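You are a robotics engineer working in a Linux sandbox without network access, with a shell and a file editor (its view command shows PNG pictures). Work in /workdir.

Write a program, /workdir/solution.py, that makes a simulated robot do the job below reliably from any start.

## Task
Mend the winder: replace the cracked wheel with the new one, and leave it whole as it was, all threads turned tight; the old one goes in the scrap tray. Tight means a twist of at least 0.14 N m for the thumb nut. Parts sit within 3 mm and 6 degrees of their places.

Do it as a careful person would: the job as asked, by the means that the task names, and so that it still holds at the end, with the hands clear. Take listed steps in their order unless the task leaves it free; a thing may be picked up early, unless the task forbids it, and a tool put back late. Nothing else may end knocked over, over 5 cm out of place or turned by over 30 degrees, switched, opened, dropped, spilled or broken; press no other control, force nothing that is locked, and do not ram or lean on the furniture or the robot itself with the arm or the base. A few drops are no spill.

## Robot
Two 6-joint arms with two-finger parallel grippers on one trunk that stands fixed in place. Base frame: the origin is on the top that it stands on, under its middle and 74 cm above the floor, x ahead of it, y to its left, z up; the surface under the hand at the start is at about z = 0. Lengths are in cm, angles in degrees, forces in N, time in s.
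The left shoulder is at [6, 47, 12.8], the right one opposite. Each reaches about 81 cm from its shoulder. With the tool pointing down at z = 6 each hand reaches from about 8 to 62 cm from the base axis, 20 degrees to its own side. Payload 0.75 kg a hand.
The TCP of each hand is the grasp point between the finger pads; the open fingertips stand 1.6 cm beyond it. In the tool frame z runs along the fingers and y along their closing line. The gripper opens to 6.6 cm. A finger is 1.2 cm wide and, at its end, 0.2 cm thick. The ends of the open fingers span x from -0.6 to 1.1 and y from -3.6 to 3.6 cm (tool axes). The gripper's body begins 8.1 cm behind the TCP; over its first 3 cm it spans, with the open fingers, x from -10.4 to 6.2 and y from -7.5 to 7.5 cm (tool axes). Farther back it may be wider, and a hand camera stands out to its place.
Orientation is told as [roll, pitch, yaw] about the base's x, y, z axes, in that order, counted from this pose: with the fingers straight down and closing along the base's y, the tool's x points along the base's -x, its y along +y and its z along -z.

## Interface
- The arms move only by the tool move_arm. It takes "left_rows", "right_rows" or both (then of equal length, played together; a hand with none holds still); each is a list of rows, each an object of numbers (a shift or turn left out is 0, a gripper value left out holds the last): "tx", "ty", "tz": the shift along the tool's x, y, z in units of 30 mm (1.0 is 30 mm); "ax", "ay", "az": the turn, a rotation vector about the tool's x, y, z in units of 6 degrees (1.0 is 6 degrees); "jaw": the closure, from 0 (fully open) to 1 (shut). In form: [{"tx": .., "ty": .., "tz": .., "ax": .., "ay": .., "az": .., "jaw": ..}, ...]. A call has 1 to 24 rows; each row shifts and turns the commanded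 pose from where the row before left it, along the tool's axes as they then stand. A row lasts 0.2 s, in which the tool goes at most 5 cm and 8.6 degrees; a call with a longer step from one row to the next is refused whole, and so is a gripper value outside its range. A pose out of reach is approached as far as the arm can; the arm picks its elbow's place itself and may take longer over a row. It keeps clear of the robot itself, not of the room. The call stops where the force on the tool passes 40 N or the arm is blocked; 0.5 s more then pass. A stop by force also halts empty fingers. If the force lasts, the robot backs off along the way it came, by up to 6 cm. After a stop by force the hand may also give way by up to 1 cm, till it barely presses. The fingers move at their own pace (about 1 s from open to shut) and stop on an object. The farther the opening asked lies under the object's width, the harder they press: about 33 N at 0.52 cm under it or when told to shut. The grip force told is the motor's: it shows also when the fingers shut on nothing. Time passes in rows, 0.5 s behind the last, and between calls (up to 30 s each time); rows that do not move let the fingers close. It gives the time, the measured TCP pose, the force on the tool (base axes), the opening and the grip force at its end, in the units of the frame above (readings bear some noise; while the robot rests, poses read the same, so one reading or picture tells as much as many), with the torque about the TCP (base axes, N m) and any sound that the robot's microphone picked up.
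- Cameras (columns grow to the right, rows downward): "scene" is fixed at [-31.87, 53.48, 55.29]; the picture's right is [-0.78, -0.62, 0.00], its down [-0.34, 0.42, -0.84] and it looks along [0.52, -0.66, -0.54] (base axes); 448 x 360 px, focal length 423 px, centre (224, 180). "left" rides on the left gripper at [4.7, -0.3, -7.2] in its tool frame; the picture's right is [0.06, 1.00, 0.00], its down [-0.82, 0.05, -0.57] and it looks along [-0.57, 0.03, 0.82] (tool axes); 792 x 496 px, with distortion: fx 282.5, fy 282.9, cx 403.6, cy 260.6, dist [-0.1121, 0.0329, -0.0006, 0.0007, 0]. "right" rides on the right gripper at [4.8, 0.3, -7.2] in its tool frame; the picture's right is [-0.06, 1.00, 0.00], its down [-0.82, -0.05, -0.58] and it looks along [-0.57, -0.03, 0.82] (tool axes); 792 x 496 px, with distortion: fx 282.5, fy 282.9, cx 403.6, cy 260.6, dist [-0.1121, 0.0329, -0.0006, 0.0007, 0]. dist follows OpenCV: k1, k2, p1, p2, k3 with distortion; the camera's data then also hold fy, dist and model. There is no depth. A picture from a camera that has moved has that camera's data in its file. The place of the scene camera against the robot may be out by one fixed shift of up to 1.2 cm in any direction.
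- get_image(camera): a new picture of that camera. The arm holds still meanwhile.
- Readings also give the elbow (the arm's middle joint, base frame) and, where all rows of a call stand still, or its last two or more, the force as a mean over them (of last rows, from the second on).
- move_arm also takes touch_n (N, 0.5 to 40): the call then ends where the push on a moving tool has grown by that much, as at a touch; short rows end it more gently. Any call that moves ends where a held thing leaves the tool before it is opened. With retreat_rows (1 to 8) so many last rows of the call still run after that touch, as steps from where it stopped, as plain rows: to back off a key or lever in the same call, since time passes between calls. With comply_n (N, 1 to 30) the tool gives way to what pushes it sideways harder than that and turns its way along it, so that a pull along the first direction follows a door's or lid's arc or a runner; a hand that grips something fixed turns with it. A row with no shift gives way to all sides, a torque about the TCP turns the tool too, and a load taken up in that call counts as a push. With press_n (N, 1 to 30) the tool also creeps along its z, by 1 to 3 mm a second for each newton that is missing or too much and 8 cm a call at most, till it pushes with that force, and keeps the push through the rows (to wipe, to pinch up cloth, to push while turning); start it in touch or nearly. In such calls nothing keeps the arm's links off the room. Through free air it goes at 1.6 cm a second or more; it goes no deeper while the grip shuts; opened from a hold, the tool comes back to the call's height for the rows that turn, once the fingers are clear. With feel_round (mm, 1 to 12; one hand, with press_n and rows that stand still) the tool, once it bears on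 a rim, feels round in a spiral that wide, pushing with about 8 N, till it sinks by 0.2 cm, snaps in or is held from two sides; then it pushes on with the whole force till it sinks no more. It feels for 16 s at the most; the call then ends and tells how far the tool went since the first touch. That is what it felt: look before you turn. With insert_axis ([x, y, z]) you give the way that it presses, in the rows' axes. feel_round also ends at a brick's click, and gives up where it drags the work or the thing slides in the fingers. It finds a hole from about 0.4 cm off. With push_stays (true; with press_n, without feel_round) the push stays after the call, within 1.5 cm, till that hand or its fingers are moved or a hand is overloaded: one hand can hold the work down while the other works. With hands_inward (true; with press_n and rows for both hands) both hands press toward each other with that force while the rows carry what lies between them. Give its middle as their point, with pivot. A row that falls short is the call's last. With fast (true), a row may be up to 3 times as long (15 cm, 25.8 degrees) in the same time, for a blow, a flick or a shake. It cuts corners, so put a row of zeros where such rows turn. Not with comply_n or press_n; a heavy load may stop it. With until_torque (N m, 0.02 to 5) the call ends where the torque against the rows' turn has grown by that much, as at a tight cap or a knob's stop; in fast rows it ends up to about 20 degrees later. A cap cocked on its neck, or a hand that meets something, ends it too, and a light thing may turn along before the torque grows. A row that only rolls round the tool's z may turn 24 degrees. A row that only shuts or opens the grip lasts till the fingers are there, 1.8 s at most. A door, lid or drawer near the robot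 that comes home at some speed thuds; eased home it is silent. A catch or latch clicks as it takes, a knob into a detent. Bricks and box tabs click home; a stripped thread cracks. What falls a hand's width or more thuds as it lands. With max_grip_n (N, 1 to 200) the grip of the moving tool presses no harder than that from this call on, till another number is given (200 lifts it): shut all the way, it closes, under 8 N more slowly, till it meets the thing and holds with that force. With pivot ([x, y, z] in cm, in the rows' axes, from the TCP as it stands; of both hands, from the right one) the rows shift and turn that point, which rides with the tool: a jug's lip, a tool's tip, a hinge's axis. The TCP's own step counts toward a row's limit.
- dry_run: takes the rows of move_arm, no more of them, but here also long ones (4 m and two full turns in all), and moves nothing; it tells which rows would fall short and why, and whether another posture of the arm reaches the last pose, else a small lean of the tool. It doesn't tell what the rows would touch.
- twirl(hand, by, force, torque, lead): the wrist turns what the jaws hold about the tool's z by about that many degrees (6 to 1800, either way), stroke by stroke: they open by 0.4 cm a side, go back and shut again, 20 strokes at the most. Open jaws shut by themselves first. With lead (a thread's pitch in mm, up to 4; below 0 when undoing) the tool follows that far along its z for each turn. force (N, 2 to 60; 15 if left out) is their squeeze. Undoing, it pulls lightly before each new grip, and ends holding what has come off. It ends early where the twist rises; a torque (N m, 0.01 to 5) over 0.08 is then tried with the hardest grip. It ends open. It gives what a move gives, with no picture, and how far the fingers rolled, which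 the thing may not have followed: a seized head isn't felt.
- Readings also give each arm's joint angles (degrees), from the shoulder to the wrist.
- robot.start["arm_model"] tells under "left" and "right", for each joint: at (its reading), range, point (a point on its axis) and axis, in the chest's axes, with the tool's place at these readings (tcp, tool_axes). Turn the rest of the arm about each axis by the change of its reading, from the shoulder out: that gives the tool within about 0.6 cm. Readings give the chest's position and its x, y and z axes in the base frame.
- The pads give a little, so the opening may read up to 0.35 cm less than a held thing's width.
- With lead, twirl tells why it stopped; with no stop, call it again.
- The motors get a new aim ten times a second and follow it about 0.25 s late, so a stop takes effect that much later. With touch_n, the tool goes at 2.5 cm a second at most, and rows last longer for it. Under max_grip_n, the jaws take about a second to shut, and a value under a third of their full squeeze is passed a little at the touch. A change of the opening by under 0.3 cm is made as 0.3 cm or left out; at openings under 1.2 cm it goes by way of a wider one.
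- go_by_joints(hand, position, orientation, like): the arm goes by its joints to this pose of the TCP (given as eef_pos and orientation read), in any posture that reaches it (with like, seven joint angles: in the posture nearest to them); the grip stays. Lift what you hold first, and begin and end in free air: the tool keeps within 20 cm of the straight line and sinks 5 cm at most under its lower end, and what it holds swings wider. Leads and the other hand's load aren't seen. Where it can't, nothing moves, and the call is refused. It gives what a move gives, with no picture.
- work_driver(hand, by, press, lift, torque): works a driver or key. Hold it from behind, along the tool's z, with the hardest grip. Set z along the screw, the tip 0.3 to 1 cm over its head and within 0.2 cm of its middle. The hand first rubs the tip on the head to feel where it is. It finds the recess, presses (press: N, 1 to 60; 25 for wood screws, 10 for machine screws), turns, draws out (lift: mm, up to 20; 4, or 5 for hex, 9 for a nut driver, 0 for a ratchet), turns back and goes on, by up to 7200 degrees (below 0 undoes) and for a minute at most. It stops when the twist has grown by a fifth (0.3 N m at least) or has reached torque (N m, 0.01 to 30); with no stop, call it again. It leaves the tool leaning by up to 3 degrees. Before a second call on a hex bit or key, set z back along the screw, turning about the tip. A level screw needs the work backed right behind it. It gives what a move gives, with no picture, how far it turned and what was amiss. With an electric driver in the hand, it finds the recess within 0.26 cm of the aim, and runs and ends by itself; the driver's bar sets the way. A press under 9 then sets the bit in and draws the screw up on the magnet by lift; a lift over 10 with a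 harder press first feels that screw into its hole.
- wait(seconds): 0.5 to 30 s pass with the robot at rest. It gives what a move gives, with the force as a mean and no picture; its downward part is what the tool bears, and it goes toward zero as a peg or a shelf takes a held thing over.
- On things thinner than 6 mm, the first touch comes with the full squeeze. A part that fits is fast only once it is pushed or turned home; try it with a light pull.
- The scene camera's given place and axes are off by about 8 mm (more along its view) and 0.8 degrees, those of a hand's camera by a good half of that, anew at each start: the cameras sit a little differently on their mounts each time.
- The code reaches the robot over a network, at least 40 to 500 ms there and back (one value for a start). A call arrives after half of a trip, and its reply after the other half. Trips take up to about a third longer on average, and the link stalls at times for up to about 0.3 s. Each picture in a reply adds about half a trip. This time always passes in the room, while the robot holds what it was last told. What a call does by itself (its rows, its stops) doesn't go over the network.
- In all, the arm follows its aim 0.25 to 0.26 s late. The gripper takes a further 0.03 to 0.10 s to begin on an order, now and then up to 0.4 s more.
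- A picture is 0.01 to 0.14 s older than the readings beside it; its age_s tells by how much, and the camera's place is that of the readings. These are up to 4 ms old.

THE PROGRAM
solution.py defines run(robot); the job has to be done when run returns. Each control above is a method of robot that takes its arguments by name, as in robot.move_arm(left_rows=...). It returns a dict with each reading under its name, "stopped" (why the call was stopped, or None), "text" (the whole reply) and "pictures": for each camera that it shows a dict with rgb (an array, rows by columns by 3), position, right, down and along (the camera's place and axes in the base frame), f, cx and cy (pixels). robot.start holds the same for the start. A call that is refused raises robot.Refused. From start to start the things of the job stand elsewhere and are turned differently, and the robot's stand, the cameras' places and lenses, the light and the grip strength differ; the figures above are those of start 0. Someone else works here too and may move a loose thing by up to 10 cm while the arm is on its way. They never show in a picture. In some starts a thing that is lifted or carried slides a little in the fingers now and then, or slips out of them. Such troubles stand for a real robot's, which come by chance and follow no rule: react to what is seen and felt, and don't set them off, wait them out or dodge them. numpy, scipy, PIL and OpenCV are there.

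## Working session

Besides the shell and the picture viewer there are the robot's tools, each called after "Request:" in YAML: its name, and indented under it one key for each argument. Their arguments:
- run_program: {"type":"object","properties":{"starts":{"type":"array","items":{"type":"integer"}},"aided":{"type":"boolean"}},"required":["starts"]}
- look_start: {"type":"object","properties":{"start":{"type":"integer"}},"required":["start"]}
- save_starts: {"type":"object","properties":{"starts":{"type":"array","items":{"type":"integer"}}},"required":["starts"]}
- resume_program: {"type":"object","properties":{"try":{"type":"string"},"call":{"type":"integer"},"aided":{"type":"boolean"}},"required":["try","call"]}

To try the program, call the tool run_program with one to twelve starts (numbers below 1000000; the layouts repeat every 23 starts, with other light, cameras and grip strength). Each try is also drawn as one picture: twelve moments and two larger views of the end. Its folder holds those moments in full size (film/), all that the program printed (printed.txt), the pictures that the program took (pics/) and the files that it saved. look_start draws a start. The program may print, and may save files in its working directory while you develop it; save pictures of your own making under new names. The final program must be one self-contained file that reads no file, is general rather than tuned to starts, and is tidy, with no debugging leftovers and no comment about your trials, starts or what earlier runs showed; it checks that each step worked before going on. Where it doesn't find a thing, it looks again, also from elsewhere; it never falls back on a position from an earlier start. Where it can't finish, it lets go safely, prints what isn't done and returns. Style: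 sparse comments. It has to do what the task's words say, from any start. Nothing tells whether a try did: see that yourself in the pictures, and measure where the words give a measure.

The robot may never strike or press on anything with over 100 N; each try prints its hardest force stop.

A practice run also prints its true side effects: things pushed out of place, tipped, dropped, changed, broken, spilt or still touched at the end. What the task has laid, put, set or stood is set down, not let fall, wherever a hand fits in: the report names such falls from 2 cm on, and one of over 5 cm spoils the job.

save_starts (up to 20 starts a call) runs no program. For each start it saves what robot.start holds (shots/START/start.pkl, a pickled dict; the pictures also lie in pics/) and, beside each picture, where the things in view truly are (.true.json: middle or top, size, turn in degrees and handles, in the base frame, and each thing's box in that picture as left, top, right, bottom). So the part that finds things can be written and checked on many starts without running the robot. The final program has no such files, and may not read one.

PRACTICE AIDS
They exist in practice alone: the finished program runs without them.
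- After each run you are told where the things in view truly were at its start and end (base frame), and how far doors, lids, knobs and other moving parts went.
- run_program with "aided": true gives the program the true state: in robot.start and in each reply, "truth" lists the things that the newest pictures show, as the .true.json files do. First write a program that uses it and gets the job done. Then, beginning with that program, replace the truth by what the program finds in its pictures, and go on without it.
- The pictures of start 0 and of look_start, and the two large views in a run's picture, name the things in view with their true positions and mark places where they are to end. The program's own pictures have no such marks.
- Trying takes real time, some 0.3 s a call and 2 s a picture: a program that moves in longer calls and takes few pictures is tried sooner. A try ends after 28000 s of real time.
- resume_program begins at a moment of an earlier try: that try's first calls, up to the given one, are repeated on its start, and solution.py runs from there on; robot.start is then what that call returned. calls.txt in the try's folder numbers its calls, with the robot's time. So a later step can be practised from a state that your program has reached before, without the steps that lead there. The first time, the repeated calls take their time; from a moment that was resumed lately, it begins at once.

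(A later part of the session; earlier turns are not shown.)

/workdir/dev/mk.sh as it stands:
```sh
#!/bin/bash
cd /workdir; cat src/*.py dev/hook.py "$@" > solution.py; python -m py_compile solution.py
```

```bash
cd /workdir && cat src/a_head.py src/c_shapes.py src/d_arm.py
```

```text
"""Replace the bobbin winder's cracked wheel, guided by the hand cameras."""
import copy
from collections import Counter
from itertools import cycle, product

import cv2
import numpy as np
from scipy.spatial.transform import Rotation

rad, deg, norm, inv = np.radians, np.degrees, np.linalg.norm, np.linalg.inv
DOWN = np.diag([-1.0, 1.0, -1.0])
UP = np.array([0.0, 0.0, 1.0])


def first(pair):
    return pair[0]


def rot(v):
    return Rotation.from_rotvec(v).as_matrix()


def rvec(R):
    return Rotation.from_matrix(R).as_rotvec()


def pose(R=np.eye(3), p=(0, 0, 0)):
    T = np.eye(4)
    T[:3, :3], T[:3, 3] = R, p
    return T


def flat(x=0.0, y=0.0, z=0.0, yaw=0.0):
    return pose(rot(UP * rad(yaw)), (x, y, z))


def yaw_of(T):
    return deg(np.arctan2(T[1, 0], T[0, 0]))


def tilt_of(T):
    return deg(np.arccos(np.clip(T[2, 2], -1, 1)))


def wrap(angle, period=360):
    return (angle + period / 2) % period - period / 2


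def apply(T, X):
    return np.asarray(X, float) @ T[:3, :3].T + T[:3, 3]


def diff(A, B):
    return np.r_[B[:3, 3] - A[:3, 3], rvec(B[:3, :3] @ A[:3, :3].T)]


def nudge(T, d):
    return pose(rot(d[3:]) @ T[:3, :3], T[:3, 3] + d[:3])


def shifted(T, d):
    return pose(T[:3, :3], T[:3, 3] + d)


def raised(T, height):
    return shifted(T, UP * height)


# ---------------------------------------------------------------- the things

AXLE_TOP = 7.7
STEEL, BRASS = (0.02, 0.02), (0.14, 0.43)


def finger_shape(opening):
    S = Shape()
    for s in (-1, 1):
        for a, b, out, n in (((-0.08, -0.006, 1.607), (0.62, -0.006, 1.607), (0, 0, 1), 5),
                             ((-0.273, 0.016, 1.35), (-2.351, 0.599, -4.3), (-1, 0, 0), 30),
                             ((0.866, 0.3, 1.3), (1.453, 1.655, -1.7), (0, 1, 0), 16),
                             ((2.354, 1.1, -4.327), (2.51, 2.6, -4.327), (1, 0, 1), 12)):
            a, b = (np.add(p, (0, opening / 2, 0)) * (1, s, 1) for p in (a, b))
            S.line(a, b, n, np.multiply(out, (1, s, 1)), DARK)
    return S


def mask_fingers(view, tool, opening):
    blade = [(-0.4, -0.03, 1.7), (0.8, -0.03, 1.7), (0.8, 0.25, 1.7), (-0.4, 0.25, 1.7), (-2.7, 0.6, -5),
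             (2.1, 0.6, -4), (2.1, 2.9, -4), (-2.7, 3, -5)]
    knuckle = [(2.4, 0.5, -4.2), (2.6, 4.2, -4.2), (3.1, 0.5, -5), (3.1, 4.2, -5), (-2, 0.7, -6), (-2, 4.2, -6), (2.5, 4.2, -6)]
    for s in (-1, 1):
        for hull in (blade, knuckle):
            X = np.add(hull, (0, opening / 2, 0)) * (1, s, 1)
            X = (X[:, None] + X[None]).reshape(-1, 3) / 2
            cv2.fillConvexPoly(view.mask, cv2.convexHull(view.project(apply(tool, X)).astype(np.int32)), 1)
    view.mask = cv2.dilate(view.mask, np.ones((5, 5), np.uint8))


def base_shape():
    """The winder without its loose parts; the origin is under the axle and x points to the spool pin's end."""
    S = Shape()
    S.silhouette(rectangle(-6.48, 12.48, -6.58, 6.58, 1.43, (36, 26)), 0, 1.38, GREEN)
    S.edge(rectangle(3.9, 10.5, -5.95, -4.85, 0, (14, 3)), 1.49, YELLOW)
    S.edge(circle(1.3, 10.2, 3.8, 20), 1.49, RED)
    S.edge(circle(0.8, 10, -2.8, 12), 2.99, ANY, -1)
    S.edge(circle(1.03, 5.45, 0, 16), 4.33, ANY, -1)
    S.edge(circle(1.08, n=20), 1.75, YELLOW)
    S.edge(circle(0.295, n=10), AXLE_TOP, LIGHT)
    for y in (-5.41, 5.41):
        S.edge(circle(0.148, 0, y, 8), 5.16, LIGHT)
        S.edge(circle(0.78, 0, y, 12), 3.6)
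        S.cylinders += [(0, y, 0.75, 1.4, 3.55), (0, y, 0.3, 3.5, 4.9)]
    S.cylinders += [(0, 0, 0.5, 1.8, 7.4), (5.45, 0, 1, 1, 4.2), (10.2, 3.8, 0.25, 1.4, 6.5), (10, -2.8, 0.8, 1.4, 2.85)]
    S.boxes += [np.array([(-6.2, -6.3, -2), (12.2, 6.3, 1.3)])]
    return S


def wheel_shape(tyre, tint):
    S = Shape()
    S.silhouette(circle(4.2, n=60), 0.4, 1.02, tyre)
    S.edge(circle(3.7, n=60), 1.28, LIGHT)
    S.edge(circle(3.3, n=40), 1.28, DARK)
    S.edge(circle(1.36, n=24), 3.48)
    S.edge(circle(0.535, n=16), 3.48, DARK)
    S.paint(np.r_[circle(0.95, n=8)[0], circle(2.6, n=8)[0]], [3.48] * 8 + [1] * 8, tint, 0.22)
    S.cylinders += [(0, 0, 4.1, 0.2, 0.8), (0, 0, 1.36, 0, 3.4)]
    return S


def bridge_shape():
    S = Shape()
    S.silhouette(rectangle(-2.1, 2.1, -6.4, 6.4, 0, (8, 24)), 0.1, 1.03)
    S.edge(circle(1.5, n=32), 1.03)
    S.paint([(x, y) for x in (-1.2, 1.2) for y in (-5, -3.7, -2.4, 2.4, 3.7, 5)], 1.03, (-0.3, 0.15), 0.25)
    for s in (-1, 1):
        S.edge(circle(0.385, 0, 5.41 * s, 10), 1.03, DARK)
        S.boxes += [np.sort([(-2.05, 1.5 * s, 0), (2.05, 6.35 * s, 0.95)], 0), np.sort([(1.5 * s, -1.5, 0), (2.05 * s, 1.5, 0.95)], 0)]
    return S


def crank_shape():
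    S = Shape()
    S.edge(arc(circle(1.3, n=32), lambda out: abs(out[:, 1]) > 0.45), 1.04)
    S.edge(circle(0.528, n=16), 1.04, DARK)
    S.edge(arc(circle(1.48, 3.59, 0, 32), lambda out: out[:, 0] > -0.9), 0.96)
    S.edge(segment((-4.6, -0.565), (-1.4, -0.565), 10), 0.95)
    S.edge(segment((-1.4, 0.565), (-4.6, 0.565), 10), 0.95)
    S.edge(circle(0.6, -5.34, 0, 12), 3.72, ANY, -1)
    S.paint(np.r_[circle(0.8, 3.6, 0, 6)[0], circle(0.9, n=6)[0], [(-2, 0), (-3, 0)]], 1, STEEL, 0.2)
    S.boxes += [np.array([(-6, -0.5, 0.1), (3, 0.5, 0.8)])]
    S.cylinders += [(0, 0, 1.25, 0, 0.9), (3.6, 0, 1.43, 0, 0.9), (-5.4, 0, 0.7, 0.7, 3.6)]
    S.cone = 0.45
    return S


def knob_is_under(view, T):
    """Whether the crank shows its bare bar where the knob should stand."""
    uv = view.project(apply(T, [np.linspace((a, 0, 1), (b, 0, 1), 5) for a, b in ((-5.6, -5.1), (-4, -2.6))]))
    end, bar = np.median(np.log(view.sample(view.img, uv) + 5), 1)
    return view.clear(uv).all() and abs(end - bar).max() < 0.4


def flank_shape():
    """The crank as it looks from its side."""
    S = Shape()
    for s in (-1, 1):
        rims = [arc(rim, lambda out: s * out[:, 1] > 0.5) for rim in (circle(1.3, n=20), circle(1.48, 3.59, 0, 24))]
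        bar = segment((-3.6 + 2.1 * s, 0.565 * s), (-3.6 - 2.1 * s, 0.565 * s), 14)
        for (pts, out), low, high in zip(rims + [bar], (0, 0.08, 0.17), (1.02, 0.95, 0.93)):
            out = np.c_[out, np.zeros(len(out))]
            for z, way in ((low, -1.2), (high, 1.2)):
                S.add(np.c_[pts, np.full(len(pts), z)], out + way * UP, np.cross(UP, out), LIGHT, 1)
        S.line((-5.39 + 0.47 * s, 0, 1.4), (-5.39 + 0.72 * s, 0, 2.7), 7, (s, 0, 0), DARK)
        S.line((-5.39 + 0.72 * s, 0, 2.9), (-5.39 + 0.62 * s, 0, 3.55), 3, (s, 0, 0), DARK)
    S.line((-5.74, 0, 3.8), (-5.04, 0, 3.8), 4, UP, DARK)
    S.line((-5.85, 0, 0.25), (-5.85, 0, 0.75), 3, (-1, 0, 0), LIGHT)
    S.paint([(x, 0) for x in (-4.5, -3.5, -2.5, -0.5, 0.5, 3, 4)], 0.55, STEEL, 0.2)
    S.axis, S.cone = (0, 1, 0), 0.6
    return S


def nut_shape(collar=0.0):
    """The nut; upside down, it shows a collar of this height."""
    S = Shape()
    S.edge(circle(1.308, n=36), 1.5 - collar)
    S.edge(circle(1.37, n=28), 0.15, ANY, 1)
    S.edge(circle(0.445 if collar else 0.43, n=18), 1.5)
    if collar:
        S.edge(circle(0.91, n=24), 1.5)
    S.paint(circle(0.68 if collar else 0.87, n=12)[0], 1.5, (0.22, 0.9), 0.45)
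    S.cylinders += [(0, 0, 1.3, 0, 1.45 - collar), (0, 0, 0.89, 0, 1.45)]
    S.upside_down = collar > 0
    return S


def tray_shape():
    S = Shape()
    S.silhouette(rectangle(-6.5, 6.5, -6.5, 6.5, 1.0, (20, 20)), 0, 2.6, RED)
    for s in (-1, 1):
        S.boxes += [np.sort([(6 * s, -6, 0), (6.4 * s, 6, 2.5)], 0), np.sort([(-6, 6 * s, 0), (6, 6.4 * s, 2.5)], 0)]
    return S


BASE = base_shape()


# ---------------------------------------------------------------- the arms

JOINTS = [0, 1, 3, 4, 5, 6]
SLACK = rad([0.27, 0.72, 0.42, 0.2, 0.22, 0.35])
SWING_LIMIT = rad(76.0)
WRIST = (0, 0, -20)
OPEN = 6.6
LEAST_ROOM = 5.0
FINGERTIPS = np.array([(x, y, 1.6) for x in (-1, 1) for y in (-4, 0, 4)])
UNDERSIDE = np.array([(x, y, -5.5) for x in (-3.5, 3.5) for y in (-7.5, 0, 7.5)]
                     + [(x, y, z) for x, z in ((-10.4, -9.3), (6.2, -6.5)) for y in (-2.3, 2.3)])
ROW = ('tx', 'ty', 'tz', 'ax', 'ay', 'az')


class Arm:
    """One arm. T is the true tool pose: the readings, corrected by joint offsets that the camera measures."""

    def __init__(self, robot, side):
        self.robot, self.side, self.sign = robot, side, 1 if side == 'left' else -1
        model, chest = robot.start['arm_model'][side], np.array(robot.start['chest position'])
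        self.q = self.zero = rad(model['at'])[JOINTS]
        self.limits = rad(model['range'])[JOINTS]
        self.points = np.array(model['point'])[JOINTS] + chest
        self.axes = np.array(model['axis'])[JOINTS]
        self.axes /= norm(self.axes, axis=1)[:, None]
        self.home = pose(Rotation.from_matrix(np.array(model['tool_axes']).T).as_matrix(), model['tcp'] + chest)
        right, along = np.array([0.06 * self.sign, 0.9982, 0]), np.array([-0.574, 0.0345 * self.sign, 0.818])
        self.mount = pose(Rotation.from_matrix(np.c_[right, np.cross(along, right), along]).as_matrix(),
                          (4.745, -0.28 * self.sign, -7.175))
        self.offset = np.zeros(6)
        self.held, self.hold = None, None
        self.room, self.mishaps = LEAST_ROOM, []
        self.read(robot.start)
        self.aim = self.q.copy()

    def chain(self, q):
        """Tool pose and Jacobian at joint angles q."""
        G, axes, points = np.eye(4), [], []
        for axis, point, R in zip(self.axes, self.points, rot(self.axes * (q - self.zero)[:, None])):
            axes.append(G[:3, :3] @ axis)
            points.append(apply(G, point))
            G = G @ pose(R, point - R @ point)
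        T, axes = G @ self.home, np.array(axes)
        return T, np.r_[np.cross(axes, T[:3, 3] - np.array(points)).T, axes.T]

    def solve(self, T, q):
        for _ in range(40):
            F, J = self.chain(q)
            step = np.linalg.solve(J, diff(F, T))
            q = q + step * min(1, 0.4 / max(abs(step).max(), 1e-9))
            if abs(step).max() < 1e-4:
                break
        return q

    def read(self, reply):
        side = self.side
        turn = Rotation.from_euler('xyz', reply[side + '_orientation'], degrees=True).as_matrix()
        self.q = self.solve(pose(turn @ DOWN, reply[side + '_eef_pos']), rad(reply[side + '_joint angles'])[JOINTS])
        self.force, self.torque = np.array(reply[side + '_ft_force']), np.array(reply[side + '_wrist_torque'])
        self.opening, self.squeeze = reply[side + '_opening'], reply[side + '_grip_force']
        self.reply = reply

    @property
    def T(self):
        return self.chain(self.q + self.offset)[0]

    def hull(self):
        return self.held.hull(self.hold) if self.held else FINGERTIPS

    def load(self):
        return [(self.held.shape, self.T @ self.hold)] if self.held else []

    def swing(self, T):
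        wrist = apply(T, WRIST) - self.points[1]
        return np.arctan2(-self.sign * wrist[1], wrist[0])

    def heading(self, T, R):
        """The yaw of the attitude R, counted from the middle of the wrist's range at T."""
        middle = -self.sign * deg(self.swing(T))
        return middle + wrap(yaw_of(R @ DOWN) - middle)

    def stretch(self, T):
        return norm(apply(T, WRIST) - self.points[1])

    def strain(self, T, margin):
        """How far (cm or degrees) T is beyond the arm's range less a margin; the upper arm may lean outward by room."""
        swing, stretch = self.swing(T), self.stretch(T)
        roll = wrap(deg(swing) + self.sign * yaw_of(T @ pose(DOWN)))
        beyond = max(abs(stretch - 39) - 20, deg(swing - self.offset[0] - SWING_LIMIT) + margin, (abs(roll) - 160) / 10)
        if beyond > 0:
            return beyond
        q = self.solve(T, np.r_[swing, rad([0, 80, 0, 100, roll])])
        joints = abs(q - self.offset - self.limits.mean(1)) - np.diff(self.limits)[:, 0] / 2
        outward = -30 * np.sin(q[1]) * np.sin(q[0])
        X = apply(self.chain(q - self.offset)[0], np.r_[UNDERSIDE, FINGERTIPS]) - self.points[0]
        from_foot = (norm(X[:, :2], axis=1) + np.maximum(0, X[:, 2] - 0.5)).min()
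        return max(0, deg(joints).max() + 3, 15 - deg(q[4]), abs(deg(q[3])) - 80,
                   3 * (outward - self.room + 0.7 * margin), 3 * (11.4 + 0.5 * margin - from_foot))

    def reaches(self, T, margin):
        return not self.strain(T, margin)

    def route(self, start, goal, step):
        """Poses on a straight line from start to goal, rolling the way that the wrist allows."""
        ends = []
        for T in (start, goal):
            tilt = np.cross(T[:3, 2], UP)
            tilt *= np.arccos(min(1, -T[2, 2])) / max(norm(tilt), 1e-9)
            ends.append(np.r_[T[:3, 3], tilt, rad(self.heading(T, rot(-tilt) @ T[:3, :3]))])
        d = ends[1] - ends[0]
        n = int(max(1, np.ceil(norm(d[:3]) / step), np.ceil(deg(norm(d[3:])) / 7)))
        return [pose(rot(v[3:6]) @ rot(UP * v[6]) @ DOWN, v[:3]) for v in np.linspace(ends[0], ends[1], n + 1)[1:]]

    def rows(self, aims):
        rows, last = [], self.chain(self.aim)[0]
        for aim in aims:
            T = self.chain(aim)[0]
            step = inv(last) @ T
            rows.append(dict(zip(ROW, map(float, np.r_[step[:3, 3] / 3, deg(rvec(step[:3, :3])) / 6]))))
            last = T
        return rows

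    def send(self, rows, **options):
        self.read(self.robot.move_arm(**{self.side + '_rows': rows}, **options))
        return bool(self.reply['stopped']) or 'out of reach' in self.reply['text']

    def follow(self, poses, free=True, **options):
        """Go through true poses, leading each joint by its frictional slack. False if the move was cut short."""
        q, aims, lead = self.q, [self.aim], np.zeros(6)
        for T in poses:
            before, q = q, self.solve(T, q + self.offset) - self.offset
            lead = np.clip(lead + (q - before) / rad(0.12), -1, 1)
            aim = q + lead * SLACK
            d = diff(self.chain(aims[-1])[0], self.chain(aim)[0])
            n = 1 + int(max(norm(d[:3]) / 4.7, deg(norm(d[3:])) / 8.3))
            aims += list(np.linspace(aims[-1], aim, n + 1)[1:])
        aims = aims[1:]
        for k in range(0, len(aims), 24):
            if self.send(self.rows(aims[k:k + 24]), **options):
                self.aim = self.q.copy()
                return False
            self.aim = aims[k:k + 24][-1]
        if free:
            lag = self.aim - self.q
            miss = np.where(abs(lead) == 1, lag - lead * SLACK, lag - np.clip(lag, -SLACK, SLACK))
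            self.aim = self.aim - 0.5 * miss - 0.5 * (miss - np.clip(miss, -rad(0.4), rad(0.4)))
        return True

    def move(self, T, step=3.0, **options):
        return self.follow(self.route(self.T, T, step), **options)

    def lift(self, height, step=1.0, **options):
        return self.move(raised(self.T, height), step, **options)

    def roll(self, angle, **options):
        """Turn the wrist alone, counter-clockwise seen from above."""
        n = min(24, 1 + int(abs(angle) / 7))
        stopped = self.send([dict(az=-angle / n / 6)] * n, **options)
        self.aim = self.q.copy() if stopped else self.aim + np.eye(6)[5] * self.sign * rad(angle)
        return not stopped

    def settle(self, T, within=0.07, tries=6, point=(0, 0, 0)):
        for _ in range(tries):
            e = apply(T, point) - apply(self.T, point)
            if norm(e * (1, 1, 0.5)) < within and deg(norm(diff(self.T, T)[3:])) < 1:
                return True
            self.move(T)
        return False

    def jaws(self, opening, newtons=200):
        self.send([dict(jaw=float(np.clip(1 - opening / OPEN, 0, 1)))], max_grip_n=newtons)

    def look(self):
        view = View(self.robot.get_image(camera=self.side)['pictures'][self.side], self.T @ self.mount)
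        mask_fingers(view, self.T, self.opening)
        view.arm, view.q = self, self.q
        return view

    def camera(self, q):
        return self.chain(q + self.offset)[0] @ self.mount

    def calibrate(self, pic):
        """Find the camera's true mount from the outline of the fingers."""
        view, shape, cov = View(pic, self.mount), finger_shape(self.opening), spread(0.6, 0.6, self.mount[:3, 3])
        guesses = [pose(p=self.mount[:3, :3] @ (a, b, c)) for a in (-0.4, 0.4) for b in (-0.4, 0.4) for c in (-1, 0, 1)]
        best = max((fit_shape(view, shape, T, cov, (), (24, 16, 10, 6, 4, 2, 2), np.eye(4)) for T in guesses), key=lambda f: f.count)
        if best.support > 0.6:
            self.mount = inv(best.T) @ self.mount
        return best.support > 0.6


def hand(point, yaw, lean=0.0, side=0.0):
    """Tool pose with the fingers down and closing across the direction yaw; the wrist leans toward yaw."""
    return pose(rot(UP * rad(yaw)) @ rot((0, rad(lean), 0)) @ rot((rad(side), 0, 0)) @ DOWN, point)
```

```bash
cd /workdir && cat src/e_site.py src/f_plan.py src/g_eyes.py
```

```text
# ---------------------------------------------------------------- the site

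CELL = 0.5
TABLE = np.stack(np.meshgrid(np.arange(-4, 56, CELL), np.arange(-72, 72.1, CELL), [0.0], indexing='ij'), -1)[:, :, 0]
TENT = np.array([21.0, 9.65, 26.5])
BODY = np.array([*UNDERSIDE, *(UNDERSIDE - 4 * UP)] + [(x, y, -20) for x, y in circle(5, n=8)[0]])


class Site:
    """The winder's pose W, estimated together with both arms' joint offsets; the bare table; the leaflet."""

    def __init__(self, arms):
        self.arms, self.W, self.leaflet = arms, None, None
        self.cov = np.diag(np.r_[rad(np.tile([2, 2, 2, 3, 3, 4], 2)), 0, 0, 0] ** 2)
        self.last = {arm: arm.q for arm in arms}
        self.wood, self.bare, self.free = {}, np.zeros(TABLE.shape[:2], bool), np.zeros(TABLE.shape[:2])

    def loosen(self, shift, turn):
        self.cov[12:, 12:] += np.diag([shift, shift, rad(turn)]) ** 2

    def sensitivity(self, arm):
        H, k = np.zeros((6, 15)), 6 * self.arms.index(arm)
        H[:, k:k + 6] = swivel(arm.T[:3, 3] - self.W[:3, 3]) @ arm.chain(arm.q + arm.offset)[1]
        H[[0, 1, 5], [12, 13, 14]] = -1
        return H

    def expect(self, arm):
        """Allow for what the joints' errors may have changed by; gives how far off the winder may then appear."""
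        k = 6 * self.arms.index(arm) + np.arange(6)
        self.cov[k, k] += (rad(0.08) + abs(arm.q - self.last[arm]) * (0.015, 0.015, 0.015, 0.01, 0.01, 0.002)) ** 2
        self.last[arm] = arm.q
        self.loosen(0.02, 0.05)
        H = self.sensitivity(arm)
        return 4 * H @ self.cov @ H.T + spread((0.3, 0.3, 0.1), (0.3, 0.3, 1))

    def update(self, arm, fit):
        """Kalman step from a fit of the winder in this arm's newest picture."""
        seen, noise = inv(arm.T) @ fit.T, fit.cov + spread(0.005, 0.02)
        H, miss = self.sensitivity(arm), diff(fit.T, self.W)
        if miss @ np.linalg.solve(H @ self.cov @ H.T + noise, miss) > 40:
            self.loosen(norm(miss[:2]), deg(abs(miss[5])))
        total = np.zeros(15)
        for _ in range(3):
            H, miss = self.sensitivity(arm), diff(arm.T @ seen, self.W)
            gain = self.cov @ H.T @ inv(H @ self.cov @ H.T + noise)
            step = gain @ (miss + H @ total) - total
            total += step
            for k, each in enumerate(self.arms):
                each.offset = each.offset + step[6 * k:6 * k + 6]
            self.W = nudge(self.W, np.array([step[12], step[13], 0, 0, 0, step[14]]))
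        self.cov -= gain @ H @ self.cov

    def learn_wood(self, view):
        pts, out = rectangle(-6.5, 12.5, -6.6, 6.6, 1.4)
        ring = np.vstack([pts + 2 * out, pts + 3.5 * out])
        uv = view.project(apply(self.W, np.c_[ring, np.zeros(len(ring))]))
        self.wood[view.arm] = np.median(view.sample(view.tints()[0], uv[view.clear(uv)][None])[0], 0)

    def bare_pixels(self, view):
        chroma, sharpness = view.tints()
        bare = (norm(chroma - self.wood[view.arm], axis=2) < 0.115) & (sharpness < 0.027)
        return cv2.medianBlur(bare.astype(np.uint8), 5)

    def map_table(self, view):
        uv = view.project(TABLE)
        seen = view.clear(uv) & (norm(TABLE - view.C[:3, 3], axis=2) < 1.6 * view.C[2, 3])
        self.bare[seen] = (view.sample(cv2.erode(self.bare_pixels(view), np.ones((3, 3))), uv) > 0)[seen]

    def chart(self, outlines):
        """Each cell's distance from the nearest thing on the map or in these outlines."""
        bare = self.bare.astype(np.uint8)
        for X in outlines + [apply(self.W, BASE.P)]:
            cv2.fillConvexPoly(bare, cv2.convexHull(np.int32((X - TABLE[0, 0])[:, 1::-1] / CELL + 0.5)), 0)
        self.free = cv2.distanceTransform(np.pad(bare, 1), cv2.DIST_L2, 5)[1:-1, 1:-1] * CELL

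    def space(self, X):
        i, j = np.moveaxis((X - TABLE[0, 0])[..., :2] / CELL + 0.5, -1, 0).astype(int)
        return self.free[np.clip(i, 0, len(self.free) - 1), np.clip(j, 0, self.free.shape[1] - 1)]

    def find_walls(self):
        """A wall may stand where the bare table ends beside each arm."""
        for arm in self.arms:
            rows = (TABLE[:, 0, 0] > 19) & (TABLE[:, 0, 0] < 34)
            outer = self.bare[rows][:, ::arm.sign][:, TABLE[0, :, 1] >= 46]
            ends = 46 + CELL * np.cumprod(outer, 1).sum(1)
            arm.room = max(LEAST_ROOM, np.median(ends[ends > 48]) - 50.5 if (ends > 48).any() else 0)

    def find_leaflet(self, views):
        """The tent-folded leaflet, if it stands beyond the winder: there the bare table ends along its front's outline."""
        along, up = np.linspace(-19, 19, 14), np.linspace(0.04, 0.4, 7)
        rings = [np.array([(x, -TENT[1] - 1.2 * d, -3.3 * min(d, 0)) for x in along]
                          + [(s * (TENT[0] + 1.2 * d), TENT[1] * (u - 1), TENT[2] * u) for s in (-1, 1) for u in up]) for d in (1.5, -0.7)]
        places = np.array([(x, y, 0) for x in np.arange(self.W[0, 3] + 16, 58) for y in np.arange(-20.0, 21)])
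        masks, best = [self.bare_pixels(view) for view in views], 0.6
        for yaw in range(-114, -65, 3):
            agree, seen = np.zeros((2, len(places), len(rings[0])))
            for view, mask in zip(views, masks):
                outside, inside = (view.project(places[:, None] + apply(flat(yaw=yaw), ring)) for ring in rings)
                clear = view.clear(outside) & view.clear(inside)
                agree += clear & (view.sample(mask, outside) > view.sample(mask, inside))
                seen += clear
            score = np.minimum(*(agree[:, k].sum(1) / (seen[:, k].sum(1) + 2) for k in (slice(14), slice(14, None))))
            score += 0.2 * agree.sum(1) / (seen.sum(1) + 2)
            if score.max() > best:
                best, self.leaflet = score.max(), flat(*places[score.argmax()], yaw)
        return best

    def clearance(self, poses, hull=FINGERTIPS):
        """The least distance of the gripper and the points hull from the leaflet, at these tool poses."""
        if self.leaflet is None:
            return np.inf
        x, y, z = np.vstack([apply(inv(self.leaflet) @ T, np.r_[BODY, hull]) for T in poses]).T
        gaps = np.array([abs(x) - TENT[0], 0.94 * (abs(y) - TENT[1] * (1 - z / TENT[2])), z - TENT[2]])
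        return gaps.max(0).min()

    def off_winder(self, X):
        """Level distance of points from the winder's base."""
        x, y, _ = apply(inv(self.W), X).T
        return np.hypot(np.maximum(abs(x - 3) - 9.5, 0), np.maximum(abs(y) - 6.6, 0))

    def aloft(self, T, hull, least=0.0):
        """T, raised till the points hull (in the tool's frame) pass over the winder and the low things on the table."""
        X = apply(T, hull)
        height = 10.2 if self.W is None else np.interp(self.off_winder(X), (2, 7), (10.2, 5.8))
        return raised(T, max(least, (height - X[:, 2]).max()))

    def headroom(self, T):
        """How far the gripper's body is above the winder and the low things on the table."""
        X = apply(T, UNDERSIDE)
        return (X[:, 2] - np.where(self.off_winder(X) < 1.5, 7.2, np.where(self.space(X) < 1.5, 3.3, 0))).min()

    def parking(self, arm, footprint, count=6):
        """Places for a thing on the bare table, each with a cost: near, roomy and easy to get to is best."""
        spots, axle = TABLE[::3, ::3].reshape(-1, 3), self.W[:3, 3]
        x, y = spots[:, 0] - 6, 47 - spots[:, 1] * arm.sign
        spots = spots[(self.space(spots) > 3) & (abs(np.hypot(x, y) - 37) < 15) & (y > 0) & (x > 4)]
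        turns = [flat(yaw=yaw) for yaw in range(0, 360, 15)]
        room = np.array([self.space(spots[:, None] + apply(T, footprint)).min(1) for T in turns]).T
        way = axle + (spots - axle)[:, None] * np.linspace(0, 1, 12)[:, None]
        cost = norm(spots - axle, axis=1) * (0.15 + 0.1 * np.maximum(0, 4 - self.space(way)).mean(1))
        cost += np.maximum(0, 20 - 0.24 * spots[:, 1] * arm.sign - spots[:, 0])
        cost += [4 * max(0, 5 - self.clearance([hand(spot + UP * 2, 0)])) for spot in spots]
        cost = np.where(room > 1.2, cost[:, None] + 2 * np.maximum(0, 4 - room), np.inf)
        places = []
        for _ in range(count):
            if (cost < np.inf).any():
                k = cost.min(1).argmin()
                places += [(c, shifted(T, spots[k])) for c, T in zip(cost[k], turns) if c < np.inf]
                cost[norm(spots - spots[k], axis=1) < 4] = np.inf
        return sorted(places, key=first)


# ---------------------------------------------------------------- planning

HOVER = 2.7
TIP = np.array([0.0, 0.0, 1.6])
LEANS = (0, 3, 6, 9, 12, 15, 18, 21, 25, -10, 29, 33, 37, 41, 45, -20, -30)
DETOURS = [np.zeros(3)] + [np.multiply(way, size) for size in (4, 8, 12) for way in ((-1, 1, 0), (1, 0, 0), (0.6, -0.6, -0.6), (0, -1, 0))]


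class Miss(Exception):
    """A step has not worked."""


def ensure(ok, trouble):
    if not ok:
        raise Miss(trouble)


def spins(T):
    return [(0, T @ flat(yaw=yaw)) for yaw in range(0, 360, 10)]


def apart(A, B):
    return norm(A[:2, 3] - B[:2, 3])


class Handle:
    """Where a part can be taken: the fingertips go to point and close across width, at one of these turns.

    The hand comes from the part's top, or from its side if roll is 90 degrees either way.
    """

    def __init__(self, point, width, turns=range(0, 360, 20), pad=0.2, roll=0):
        self.frame, self.width, self.turns, self.pad = pose(rot((rad(roll), 0, 0)), point), width, turns, pad
        self.gap = width + np.clip(0.42 * width, 1.1, 1.5) + bool(roll)

    def grip(self, turn, lean):
        """Tool pose in the part's frame."""
        return self.frame @ hand((0, 0, 0), turn, lean) @ pose(p=-TIP - (self.pad, 0, 0))

    def fingers(self):
        """Points that fill the open fingers, in the tool's frame."""
        return np.array([(x, s * (self.gap / 2 + y), 1.6 - h) for h in range(4) for s in (-1, 1)
                         for x in np.linspace(-0.3 - 0.37 * h, 0.75 + 0.2 * h, 4) for y in np.linspace(-0.2, 0.45 + 0.45 * h, 4)])


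class Part:
    """A loose thing. Its frame is on its axis at its underside; it looks the same after a turn by period.

    On the winder it goes on at the height entry, slides down to rest and ends at seat.
    Its first handle is the one to work with; the others serve to fetch it from an awkward place.
    """

    def __init__(self, name, faces, radius, period=0, handles=(), seat=0.0, rest=None, entry=AXLE_TOP):
        self.name, self.faces, self.shape, self.radius, self.period = name, faces, faces[0], radius, period
        self.seat, self.rest, self.entry = seat, rest or seat, entry
        self.handles, self.handle = handles, handles and handles[0]
        self.T, self.seen, self.upside_down = None, False, False
        self.sidesteps = cycle([(0, 0), (5, 5), (0, 0), (5, -5)])

    def hull(self, hold):
        """The lowest points of the fingers and of the part in their hold, in the tool's frame."""
        return np.vstack([FINGERTIPS, apply(hold, self.shape.P[::5]), apply(hold, self.shape.P[::5] * (1, 1, 0))])

    def alike(self, T):
        return [(0, T)] if self.period else spins(T)

    def footprint(self):
        return np.r_[self.shape.P[::4], np.c_[circle(self.handles[0].gap / 2 + 0.5, n=8)[0], np.zeros(8)]]

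    def resting(self, tilt, floor=0.0):
        """The part's pose when it is tilted by this rotation vector (degrees) and its lowest point is at the height floor."""
        R = rot(rad(tilt))
        return pose(R, UP * (floor - (np.r_[self.shape.P, self.shape.P * (1, 1, 0)] @ R[2]).min()))

    def attitudes(self, floor, tilts=(0,)):
        ways = np.c_[circle(1, n=12)[1], np.zeros(12)] if any(tilts) else [UP]
        return [flat(yaw=yaw) @ self.resting(way * tilt, floor)
                for tilt in tilts for way in ways for yaw in np.arange(0, self.period or 1, 7.5)]

    def sides(self, floor):
        return [flat(yaw=yaw) @ self.resting((tilt, 0, 0), floor) for tilt in (90, -90) for yaw in np.arange(0, 360, 5)]


def blocked(solids, X, way):
    """Which points X meet one of the solids when they are shifted by way."""
    hit = np.zeros(len(X), bool)
    for shape, T in solids:
        hit |= shape.hides(apply(inv(T), X + way), apply(inv(T), X))
    return hit


def effort(site, arm, T, hull, margin=1.5, bound=np.inf):
    """How awkward it is to work at T and straight above it; infinite if the arm can't, or if it is beyond bound."""
    cost = 0.03 * abs(wrap(yaw_of(T @ pose(DOWN)))) + 0.15 * tilt_of(T @ pose(DOWN))
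    cost += 8 * sum(apart(T, U) < 3 and norm(diff(T, U)[3:]) < rad(15) for U in arm.mishaps)
    if cost > bound:
        return np.inf
    top = site.aloft(T, hull, HOVER)
    room = min(site.clearance([T, top]), site.headroom(T) + 1)
    cost += 2 * max(0, arm.stretch(top) - 54) + 3 * max(0, 4 - room)
    return cost if cost < bound and room > 1.2 + 0.4 * margin and arm.reaches(T, margin) and arm.reaches(top, margin) else np.inf


def easiest(site, arm, part, G, places, margin=1.5, bound=np.inf):
    """The effort for the easiest of these places of the part in the grip G, and that place."""
    hull, best = part.hull(inv(G)), (np.inf, None)
    for cost, T in places:
        best = min(best, (cost + effort(site, arm, T @ G, hull, margin, min(bound, best[0]) - cost), T), key=first)
    return best


def plan_grip(site, part, T, goals, solids):
    """The arm and the grip that best take the part from T to one of goals(arm), with the fingers clear of the solids."""
    best, places, fingers = (np.inf, None, None), {arm: goals(arm) for arm in site.arms}, part.handle.fingers()
    for lean, turn in product(LEANS, part.handle.turns):
        G, sources = part.handle.grip(turn, lean), None
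        for arm in site.arms:
            cost = max(0.2 * lean, -0.5 * lean) + 0.05 * abs(wrap(turn, 90))
            least = min(map(first, places[arm]), default=np.inf)
            if cost + least < best[0]:
                sources = sources or [(6 * blocked(solids, apply(U @ G, fingers), -9 * (U @ G)[:3, 2]).sum() ** 0.5, U)
                                      for _, U in part.alike(T)]
                there, source = easiest(site, arm, part, G, sources, bound=best[0] - cost - least)
                if there < np.inf:
                    cost += there + easiest(site, arm, part, G, places[arm], bound=best[0] - cost - there)[0]
                    best = min(best, (cost, arm, inv(T) @ source @ G), key=first)
    return best[1:]


def plan_strokes(site, nut):
    """The arm, lean and range of yaw that give the longest strokes on the nut."""
    best, centre = (0, None), site.W[:3, 3] + UP * nut.seat
    for lean in (0, 6, 9, 12, 15, 18, 21):
        for arm in site.arms:
            G = nut.handle.grip(0, lean)
            if best[0] > 180:
                break
            yaws = -arm.sign * deg(arm.swing(flat(*centre) @ G)) + np.arange(-155, 156, 5)
            run = []
            for yaw in yaws:
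                T = flat(*centre, yaw) @ G
                run = run[-56:] + [yaw] if effort(site, arm, T, nut.hull(inv(G))) < np.inf else []
                if len(run) > 6:
                    worth = run[-1] - run[0] - 3 * lean - 30 * max(0, arm.stretch(T) - 52)
                    best = max(best, (worth, arm, lean, run[0], run[-1]), key=first)
    ensure(best[1], 'no arm can turn the nut')
    return best[1:]


def plan_path(site, arm, start, goal):
    """Tool poses from start to goal that keep within reach and clear of the leaflet; else the best there are, slowly."""
    direct, hull = arm.route(start, goal, 3.5), arm.hull()
    wanted = min(3, site.clearance([start, goal], hull) - 0.5)

    def detour(by, step):
        via = shifted(direct[len(direct) // 2], by * (1, arm.sign, 1))
        poses = arm.route(start, via, step) + arm.route(via, goal, step) if by.any() else arm.route(start, goal, step)
        return [site.aloft(T, hull) for T in poses]

    options = []
    for by in DETOURS:
        poses = detour(by, 3.5)
        fault = max(wanted - site.clearance(poses, hull), 0, *(arm.strain(T, 0.3) for T in poses[:-1]))
        if not fault:
            return poses
        options.append((fault, by))
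    return detour(min(options, key=first)[1], 1.2)


def lookout(site, arm, point):
    """A tool pose from which the point is seen from well above, clear of the fingers."""
    for height, lean in ((24, 10), (24, 16), (24, 22), (19, 22), (19, 30), (16, 38), (22, 0), (18, -12)):
        T = hand((0, 0, height), 0, lean)
        eye, ray = apply(T, arm.mount[:3, 3]), T[:3, :3] @ (-0.17, 0, 0.98)
        spot = np.r_[point[:2], 0] - eye + ray * eye[2] / ray[2]
        for forward in (0, 4):
            U = shifted(T, spot + (forward, 0, 0))
            if arm.reaches(U, 1.5) and site.clearance([U]) > 2:
                return U
    return None


# ---------------------------------------------------------------- finding things

class Eyes:
    """Keeps track of the winder and the loose things. A mounted part's pose is kept in the winder's frame."""

    def __init__(self, site, things):
        self.site, self.things, self.mounted = site, things, {}

    def where(self, part):
        return self.site.W @ self.mounted[part] if part in self.mounted else part.T

    def note(self, part, T):
        if tilt_of(T) < 3 + 14 / part.radius:
            top = UP * part.shape.P[:, 2].mean()
            T = flat(*apply(T, top) - top, yaw_of(T))
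        local = inv(self.site.W) @ T
        part.T, part.seen = T, True
        self.mounted.pop(part, None)
        if norm(local[:2, 3]) < 0.7 and local[2, 3] > part.seat - 0.6:
            self.mounted[part] = local

    def cover(self, arm, but=None):
        """The things that may hide edges from this arm's camera."""
        return [(part.shape, self.where(part)) for part in self.mounted if part is not but] + arm.load()

    def winder(self, view):
        """Refit the winder in this picture, searching all of it if need be."""
        site, arm = self.site, view.arm
        fit = Fit() if site.W is None else best_fit(view, [BASE], [site.W], site.expect(arm), self.cover(arm))
        if fit.support < 0.6 or fit.merit < 14:
            whole = Shape((BASE, 0), *[(part.shape, T[2, 3]) for part, T in self.mounted.items()])
            guesses = candidates(view, BASE, (16, 0), 24, [flat(yaw=yaw) for yaw in range(0, 360, 6)], 0.6, 4)
            cov = spread((2, 2, 0.01), (0.01, 0.01, 6)) + spread(1, 4, arm.T[:3, 3] - guesses[0][:3, 3])
            fit = best_fit(view, [whole], guesses, cov, arm.load())
            if fit.support < 0.6 or fit.count < 80:
                return False
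            if site.W is None:
                site.W = flat(*fit.T[:2, 3], 0, yaw_of(fit.T))
                site.loosen(10, 20)
                site.expect(arm)
        site.update(arm, fit)
        view.C = arm.camera(view.q)
        return True

    def outlines(self, but=None):
        return [apply(part.T, part.shape.P) for part in self.things if part.seen and part is not but and part not in self.mounted]

    def solids(self, but):
        """Everything else whose place is known."""
        return [(BASE, self.site.W)] + [(part.shape, self.where(part)) for part in self.things if part.seen and part is not but]

    def plausible(self, view, part, fit, support=0.6):
        if part.handles and blocked(self.solids(part), apply(fit.T, part.shape.skin) - 0.5 * UP, 0.3 * UP).mean() > 0.4:
            return False
        return (fit.support > support and fit.count > 20 and -1.2 < fit.T[2, 3] < 9
                and not view.off_colour(fit.shape, fit.T, self.cover(view.arm, part)))

    def refit(self, view, part):
        """Refit a thing near its last place."""
        cov = spread((0.08, 0.08, 0.4), (1.5, 1.5, 5)) if part in self.mounted else spread((1, 1, 0.6), (4, 4, 6))
        fit = best_fit(view, [part.shape] if part in self.mounted else part.faces, [self.where(part)], cov, self.cover(view.arm, part))
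        if self.plausible(view, part, fit, 0.5 if part in self.mounted else 0.6):
            self.note(part, fit.T)
            return True
        return False

    def search(self, view, part, centre, radius, fallen=True):
        """Look for a thing within radius of centre: on the table, and if it may have fallen, higher up or aslant."""
        self.mounted.pop(part, None)
        top, axle = part.shape, self.site.W[:2, 3]
        rounds = [(top, centre, radius, part.attitudes(0.4))]
        if fallen and part.handles:
            rounds += [(top, axle, 1, part.attitudes(part.seat + 0.3))] + [(top, centre, 14, part.attitudes(z)) for z in (2.4, 4.4)]
            rounds += [(face, centre, 14, part.sides(0.4)) for face in part.faces if face.axis[1]]
            rounds += [(top, centre, 11, part.attitudes(z, (12, 25, 38, 50))) for z in (0.4, 2.4)]
        best = Fit()
        for shape, middle, reach, attitudes in rounds:
            if best.support < 0.8:
                count = min(10, 4 + len(attitudes) // 12)
                for T in candidates(view, shape, middle, reach, attitudes, 0.2 + 0.045 * part.radius, count):
                    fit = best_fit(view, part.faces, [T], spread((1.5, 1.5, 0.9), 7), self.cover(view.arm))
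                    if fit.merit > best.merit and fit.count > len(part.shape.P) / 4 and self.plausible(view, part, fit):
                        best = fit
        if best.merit:
            turn = 0 if part.T is None else yaw_of(inv(best.T) @ part.T)
            self.note(part, best.T @ flat(yaw=turn - wrap(turn, part.period) if part.period else turn))
        return best.merit > 0

    def map_table(self, view):
        """Bring the map up to date round the held part."""
        view = copy.copy(view)
        view.mask = view.mask.copy()
        outline = cv2.convexHull(view.project(apply(view.arm.T, view.arm.hull())).astype(np.int32))
        cv2.fillConvexPoly(view.mask, outline, 1)
        view.mask = cv2.dilate(view.mask, np.ones((21, 21), np.uint8))
        self.site.map_table(view)
        self.site.chart(self.outlines())

    def in_hand(self, view):
        """Refit the held part, which may have slid or swung between the fingers."""
        arm, view = view.arm, copy.copy(view)
        view.C, lever = arm.mount, TIP - 0.3 * UP - arm.hold[:3, 3]
        fit = best_fit(view, arm.held.faces, [arm.hold], spread((0.3, 0.06, 0.3), (1, 4, 1.5), lever))
        if fit.support < 0.7:
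            guesses = [nudge(arm.hold, swivel(lever) @ (x, 0, z, 0, rad(swing), 0))
                       for x in (-0.4, 0, 0.4) for z in (-0.3, 0.3) for swing in (-16, 0, 16)]
            guesses += [T @ flat(yaw=yaw) for T in guesses[6:12] for yaw in (-26, -13, 13, 26) if arm.held.period]
            again = best_fit(view, arm.held.faces, guesses, spread((0.4, 0.1, 0.4), (3, 10, 4), lever))
            fit = again if again.merit > 1.15 * fit.merit else fit
        ensure(fit.support > 0.5, f'the {arm.held.name} is not seen in the hand')
        arm.hold, arm.held.upside_down = fit.T, fit.shape.upside_down
```

```bash
cd /workdir && sh dev/mk.sh dev/res.py && echo "_AT = (21, 12)" >> solution.py && ls runs | tail -20
```

```text
030_start140
030_start141
030_start142
030_start143
030_start144
030_start145
031_start146
031_start147
031_start148
031_start149
032_start146
032_start148
032_start149
032_start150
033_start149
033_start151
033_start152
033_start153
033_start154
033_start155
```

Request:
resume_program:
  try: "031_start146"
  call: 151
  aided: true

```text
start 146: the program ran to its end; ended at 511 s after 63 calls; force stops 0; side effects: none; picture: runs/034_start146/film.png
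truly, at the start (base frame, cm): bobbin winder middle [19.2, -1.9, 3.8], turned -92.0 degrees; new wheel middle [16.8, -27.9, 2.5], turned 121.0 degrees; bearing bridge middle [19.3, 1.1, 4.1], turned -92.0 degrees; crank middle [19.3, 1.6, 7.2], turned -92.0 degrees; thumb nut middle [19.3, 1.1, 7.0], turned -92.0 degrees; cracked wheel middle [19.3, 1.1, 3.5], turned -92.0 degrees; scrap tray top [8.6, 21.7, 0.4], turned -95.0 degrees; winder leaflet middle [40.8, 2.6, 13.3], turned -93.0 degrees; spare wheel board middle [17.1, -21.8, 1.0], turned -64.0 degrees; scrap tray middle [8.6, 21.7, 1.3], turned -95.0 degrees
truly, at the end (base frame, cm): bobbin winder middle [19.2, -1.8, 3.8], turned -92.0 degrees; new wheel middle [16.8, -27.9, 2.5], turned 121.0 degrees; bearing bridge middle [19.3, 1.2, 4.1], turned -92.0 degrees; crank middle [20.7, 11.8, 1.3], turned 1.0 degrees; cracked wheel middle [19.3, 1.2, 3.5], turned -92.0 degrees; scrap tray top [8.6, 21.7, 0.4], turned -95.0 degrees; scrap tray middle [8.6, 21.7, 1.3], turned -95.0 degrees; winder leaflet middle [40.8, 2.6, 13.3], turned -93.0 degrees; spare wheel board middle [17.1, -21.8, 1.0], turned -64.0 degrees
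The winder is mended and the cracked wheel is in the scrap tray.
```

```bash
cd /workdir && cat dev/cl.sh; grep -v '^      \[' runs/034_start146/log.txt | cut -c1-220 | tail -50
```

```text
#!/bin/bash
# cl.sh RUN FROM N [SKIP]: terse log
awk -v p="$2" '$0~p{f=1} f' /workdir/runs/$1/log.txt | grep -v "^      \[" | awk '/^    look/{l=$2;next}{if(l){printf "#%s",l;l=""};print}' | grep -v "${X:-^#[0-9]* *winder}" | sed -E 's/  +/ /g; s/\[ /[/g; s/ \]/]/g; s/( [01]\.[0-9]+\/[0-9]+){5,}/ .../; s/([0-9]\.[0-9])[0-9]([] ])/\1\2/g' | cut -c1-${W:-150} | tail -n +${4:-1} | head -${3:-40}
   search  crank  20.0 0.42/40 0.38/33 0.34/21 0.46/32 0.33/30 0.33/31 0.81/26 0.37/20 0.56/51 0.60/50 0.30/27 0.50/39 0.57/42 0.62/45 0.61/45 0.33/25 0.40/37 0.35/30 0.33/31 0.27/23 0.32/28 0.49/41 0.33/31 0.34/32 0.44/
TAKE_OFF crank t=367
  plan crank [0.   0.   0.25] None 0.3s
  plan crank [0.   0.   0.25] None 0.2s
  plan crank [-5.34  0.    1.9 ] ('left', array([ 18.6, -24.2,  86.7])) 0.5s
 CLOSE_IN left crank  t=367
    look 11 left
   refit  crank 0.23/22 False  TRUE [21.25 12.01 -0.7 ] yaw 1 tilt 90
   search  crank  12.0 0.36/33 0.42/40 0.45/42 0.34/32 0.36/33 0.29/27 0.48/45 0.30/29 0.29/9 0.29/10 0.25/8 0.38/8 0.19/4 0.33/6 0.41/7 0.28/6 0.32/30 0.32/30 0.29/27 0.27/26 0.23/21 0.44/42 0.39/37 0.29/27 0.32/30 0.32
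!! MISS in close_in : the crank is not where it was 0.36/33 0.42/40 0.45/42 0.34/32 0.36/33 0.29/27 0.48/45 0.30/29 0.29/9 0.29/10 0.25/8 0.38/8 0.19/4 0.33/6 0.41/7 0.28/6 0.32/30 0.32/30 0.29/27 0.27/26 0.23/21 0.44/42
FAILED the crank is not where it was
RECOVER  t=389
FIND crank t=409
    look 12 left
   winder  0.95/201 True [ 19.6    0.76 -92.02] [-0.8 -0.  -0.9  3.2 -0.4 -3.3] TRUE [19.3  1.2] -92.0
   search  crank  20.0 0.43/41 0.35/33 0.35/33 0.34/32 0.50/42 0.31/30 0.29/27 0.34/32 0.56/53 0.53/50 0.49/46 0.49/46 0.35/32 0.33/31 0.57/54 0.29/27 0.38/35 0.38/38 0.36/34 0.37/35 0.42/39 0.32/30 0.41/38 0.38/36 0.32/
TAKE_OFF crank t=412
  plan crank [0.   0.   0.25] None 0.2s
  plan crank [0.   0.   0.25] None 0.3s
  plan crank [-5.34  0.    1.9 ] None 0.4s
!! MISS in take_off : no arm can take the crank
FAILED no arm can take the crank
RECOVER  t=412
FIND crank t=430
    look 13 left
   winder  0.99/133 True [ 19.48   0.82 -91.97] [-0.7 -0.2 -0.7  3.2 -0.6 -3.1] TRUE [19.3  1.2] -92.0
   search  crank  20.0 0.47/43 0.39/36 0.46/43 0.33/32 0.60/57 0.42/40 0.48/45 0.49/46 0.35/33 0.33/30 0.53/45 0.49/43 0.57/39 0.49/42 0.54/42 0.52/42 0.52/47 0.47/44 0.35/32 0.41/38 0.45/42 0.42/38 0.54/46 0.49/47 0.52/
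TAKE_OFF crank t=431
  plan crank [ 0.  -0.5  0.5] ('left', array([-2.7, -0.2,  1. ])) 0.0s
 CLOSE_IN left crank  t=431
    look 14 left
   refit  crank 0.71/59 True [22.12  9.52  1.21] [-92.3  -4.6   0.2] TRUE [21.25 12.01 -0.7 ] yaw 1 tilt 90
    look 15 left
   refit  crank 0.60/49 False  TRUE [21.25 12.01 -0.7 ] yaw 1 tilt 90
   search  crank  12.0 0.27/25 0.25/25 0.27/26 0.26/23 0.30/20 0.71/8 0.36/4 0.67/6 0.27/24 0.28/21 0.34/26 0.18/12 0.34/15 0.27/16 0.46/29 0.42/25 0.26/22 0.29/17 0.19/17 0.69/21 0.27/23 0.39/14 0.44/18 0.23/21 0.50/41 
  lower left  3.3 10.0 touched False dz 0.08 
FIND crank t=474
    look 16 left
   winder  0.99/209 True [ 19.45   0.83 -91.97] [-0.6 -0.4 -0.5  3.3 -0.5 -3.1] TRUE [19.3  1.2] -92.0
   search  crank  20.0 0.36/35 0.38/37 0.27/26 0.36/34 0.40/34 0.41/38 0.34/32 0.35/33 0.56/53 0.52/49 0.52/50 0.31/28 0.36/34 0.52/49 0.32/30 0.50/47 0.40/38 0.39/37 0.36/34 0.34/30 0.27/25 0.40/27 0.32/30 0.40/35 0.37/
  plan crank [ 0.  -0.5  0.5] ('left', array([-1.1, -1.6,  0.9])) 0.0s
 CLOSE_IN left crank  t=477
    look 17 left
   refit  crank 0.60/50 True [21.51  9.57  1.73] [-90.7  -2.7   0.5] TRUE [21.25 11.81 -0.7 ] yaw 1 tilt 90
    look 18 left
   refit  crank 0.57/47 False  TRUE [21.25 11.81 -0.7 ] yaw 1 tilt 90
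   search  crank  12.0 0.20/19 0.31/28 0.23/22 0.22/21 0.27/25 0.35/24 0.00/0 0.00/0 0.38/32 0.40/31 0.35/26 0.35/19 0.39/28 0.24/16 0.42/30 0.43/27 0.22/20 0.28/26 0.30/20 0.55/19 0.25/21 0.45/16 0.15/14 0.32/11 0.43/37
!! MISS in close_in : the crank is not where it was 0.20/19 0.31/28 0.23/22 0.22/21 0.27/25 0.35/24 0.00/0 0.00/0 0.38/32 0.40/31 0.35/26 0.35/19 0.39/28 0.24/16 0.42/30 0.43/27 0.22/20 0.28/26 0.30/20 0.55/19 0.25/21 0.
FAILED the crank is not where it was
RECOVER  t=494
```

```bash
cd /workdir && cat dev/ov.py | head -40; python dev/ov.py 034_start146 10 13 14 15 17 18 -c
```

```text
exec(open('/workdir/dev/lib2.py').read())
import argparse
SH = {'thumb nut': nut_shape(), 'crank': crank_shape(), 'bearing bridge': bridge_shape(), 'cracked wheel': wheel_shape(ANY, BRASS), 'new wheel': wheel_shape(DARK, STEEL), 'scrap tray': tray_shape()}
if __name__ == '__main__':
  ap = argparse.ArgumentParser(); ap.add_argument('run'); ap.add_argument('n', nargs='+', type=int); ap.add_argument('-c', type=int, default=3); ap.add_argument('-s', type=float, default=1); ap.add_argument('-b', type=int, nargs=4, default=[0,0,792,496]); ap.add_argument('-r', action='store_true')
  a = ap.parse_args(); ims = []
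  for n in a.n:
    d, v = ldv(a.run, n); items = []
    try: e, _ = ldv(a.run, n + 1)
    except Exception: e = d
    if not a.r:
      if d['held']: items.append((SH[d['held']], d['T'] @ (e if e['held'] else d)['hold']))
      if d['W'] is not None: items += [(base_shape(), d['W'])] + [(SH[k], d['W'] @ T) for k, T in d['mounted'].items()]
      items += [(SH[k], T) for k, T in e['parts'].items() if T is not None and k not in d['mounted'] and k != d['held']]
    im = overlay(v, items, a.s, a.b); cv2.putText(im, str(n), (4,18), 0, .6, (255,255,0), 2); ims.append(im)
  sheet(ims, a.c)usage: ov.py [-h] [-c C] [-s S] [-b B B B B] [-r] run n [n ...]
ov.py: error: argument -c: expected one argument
```

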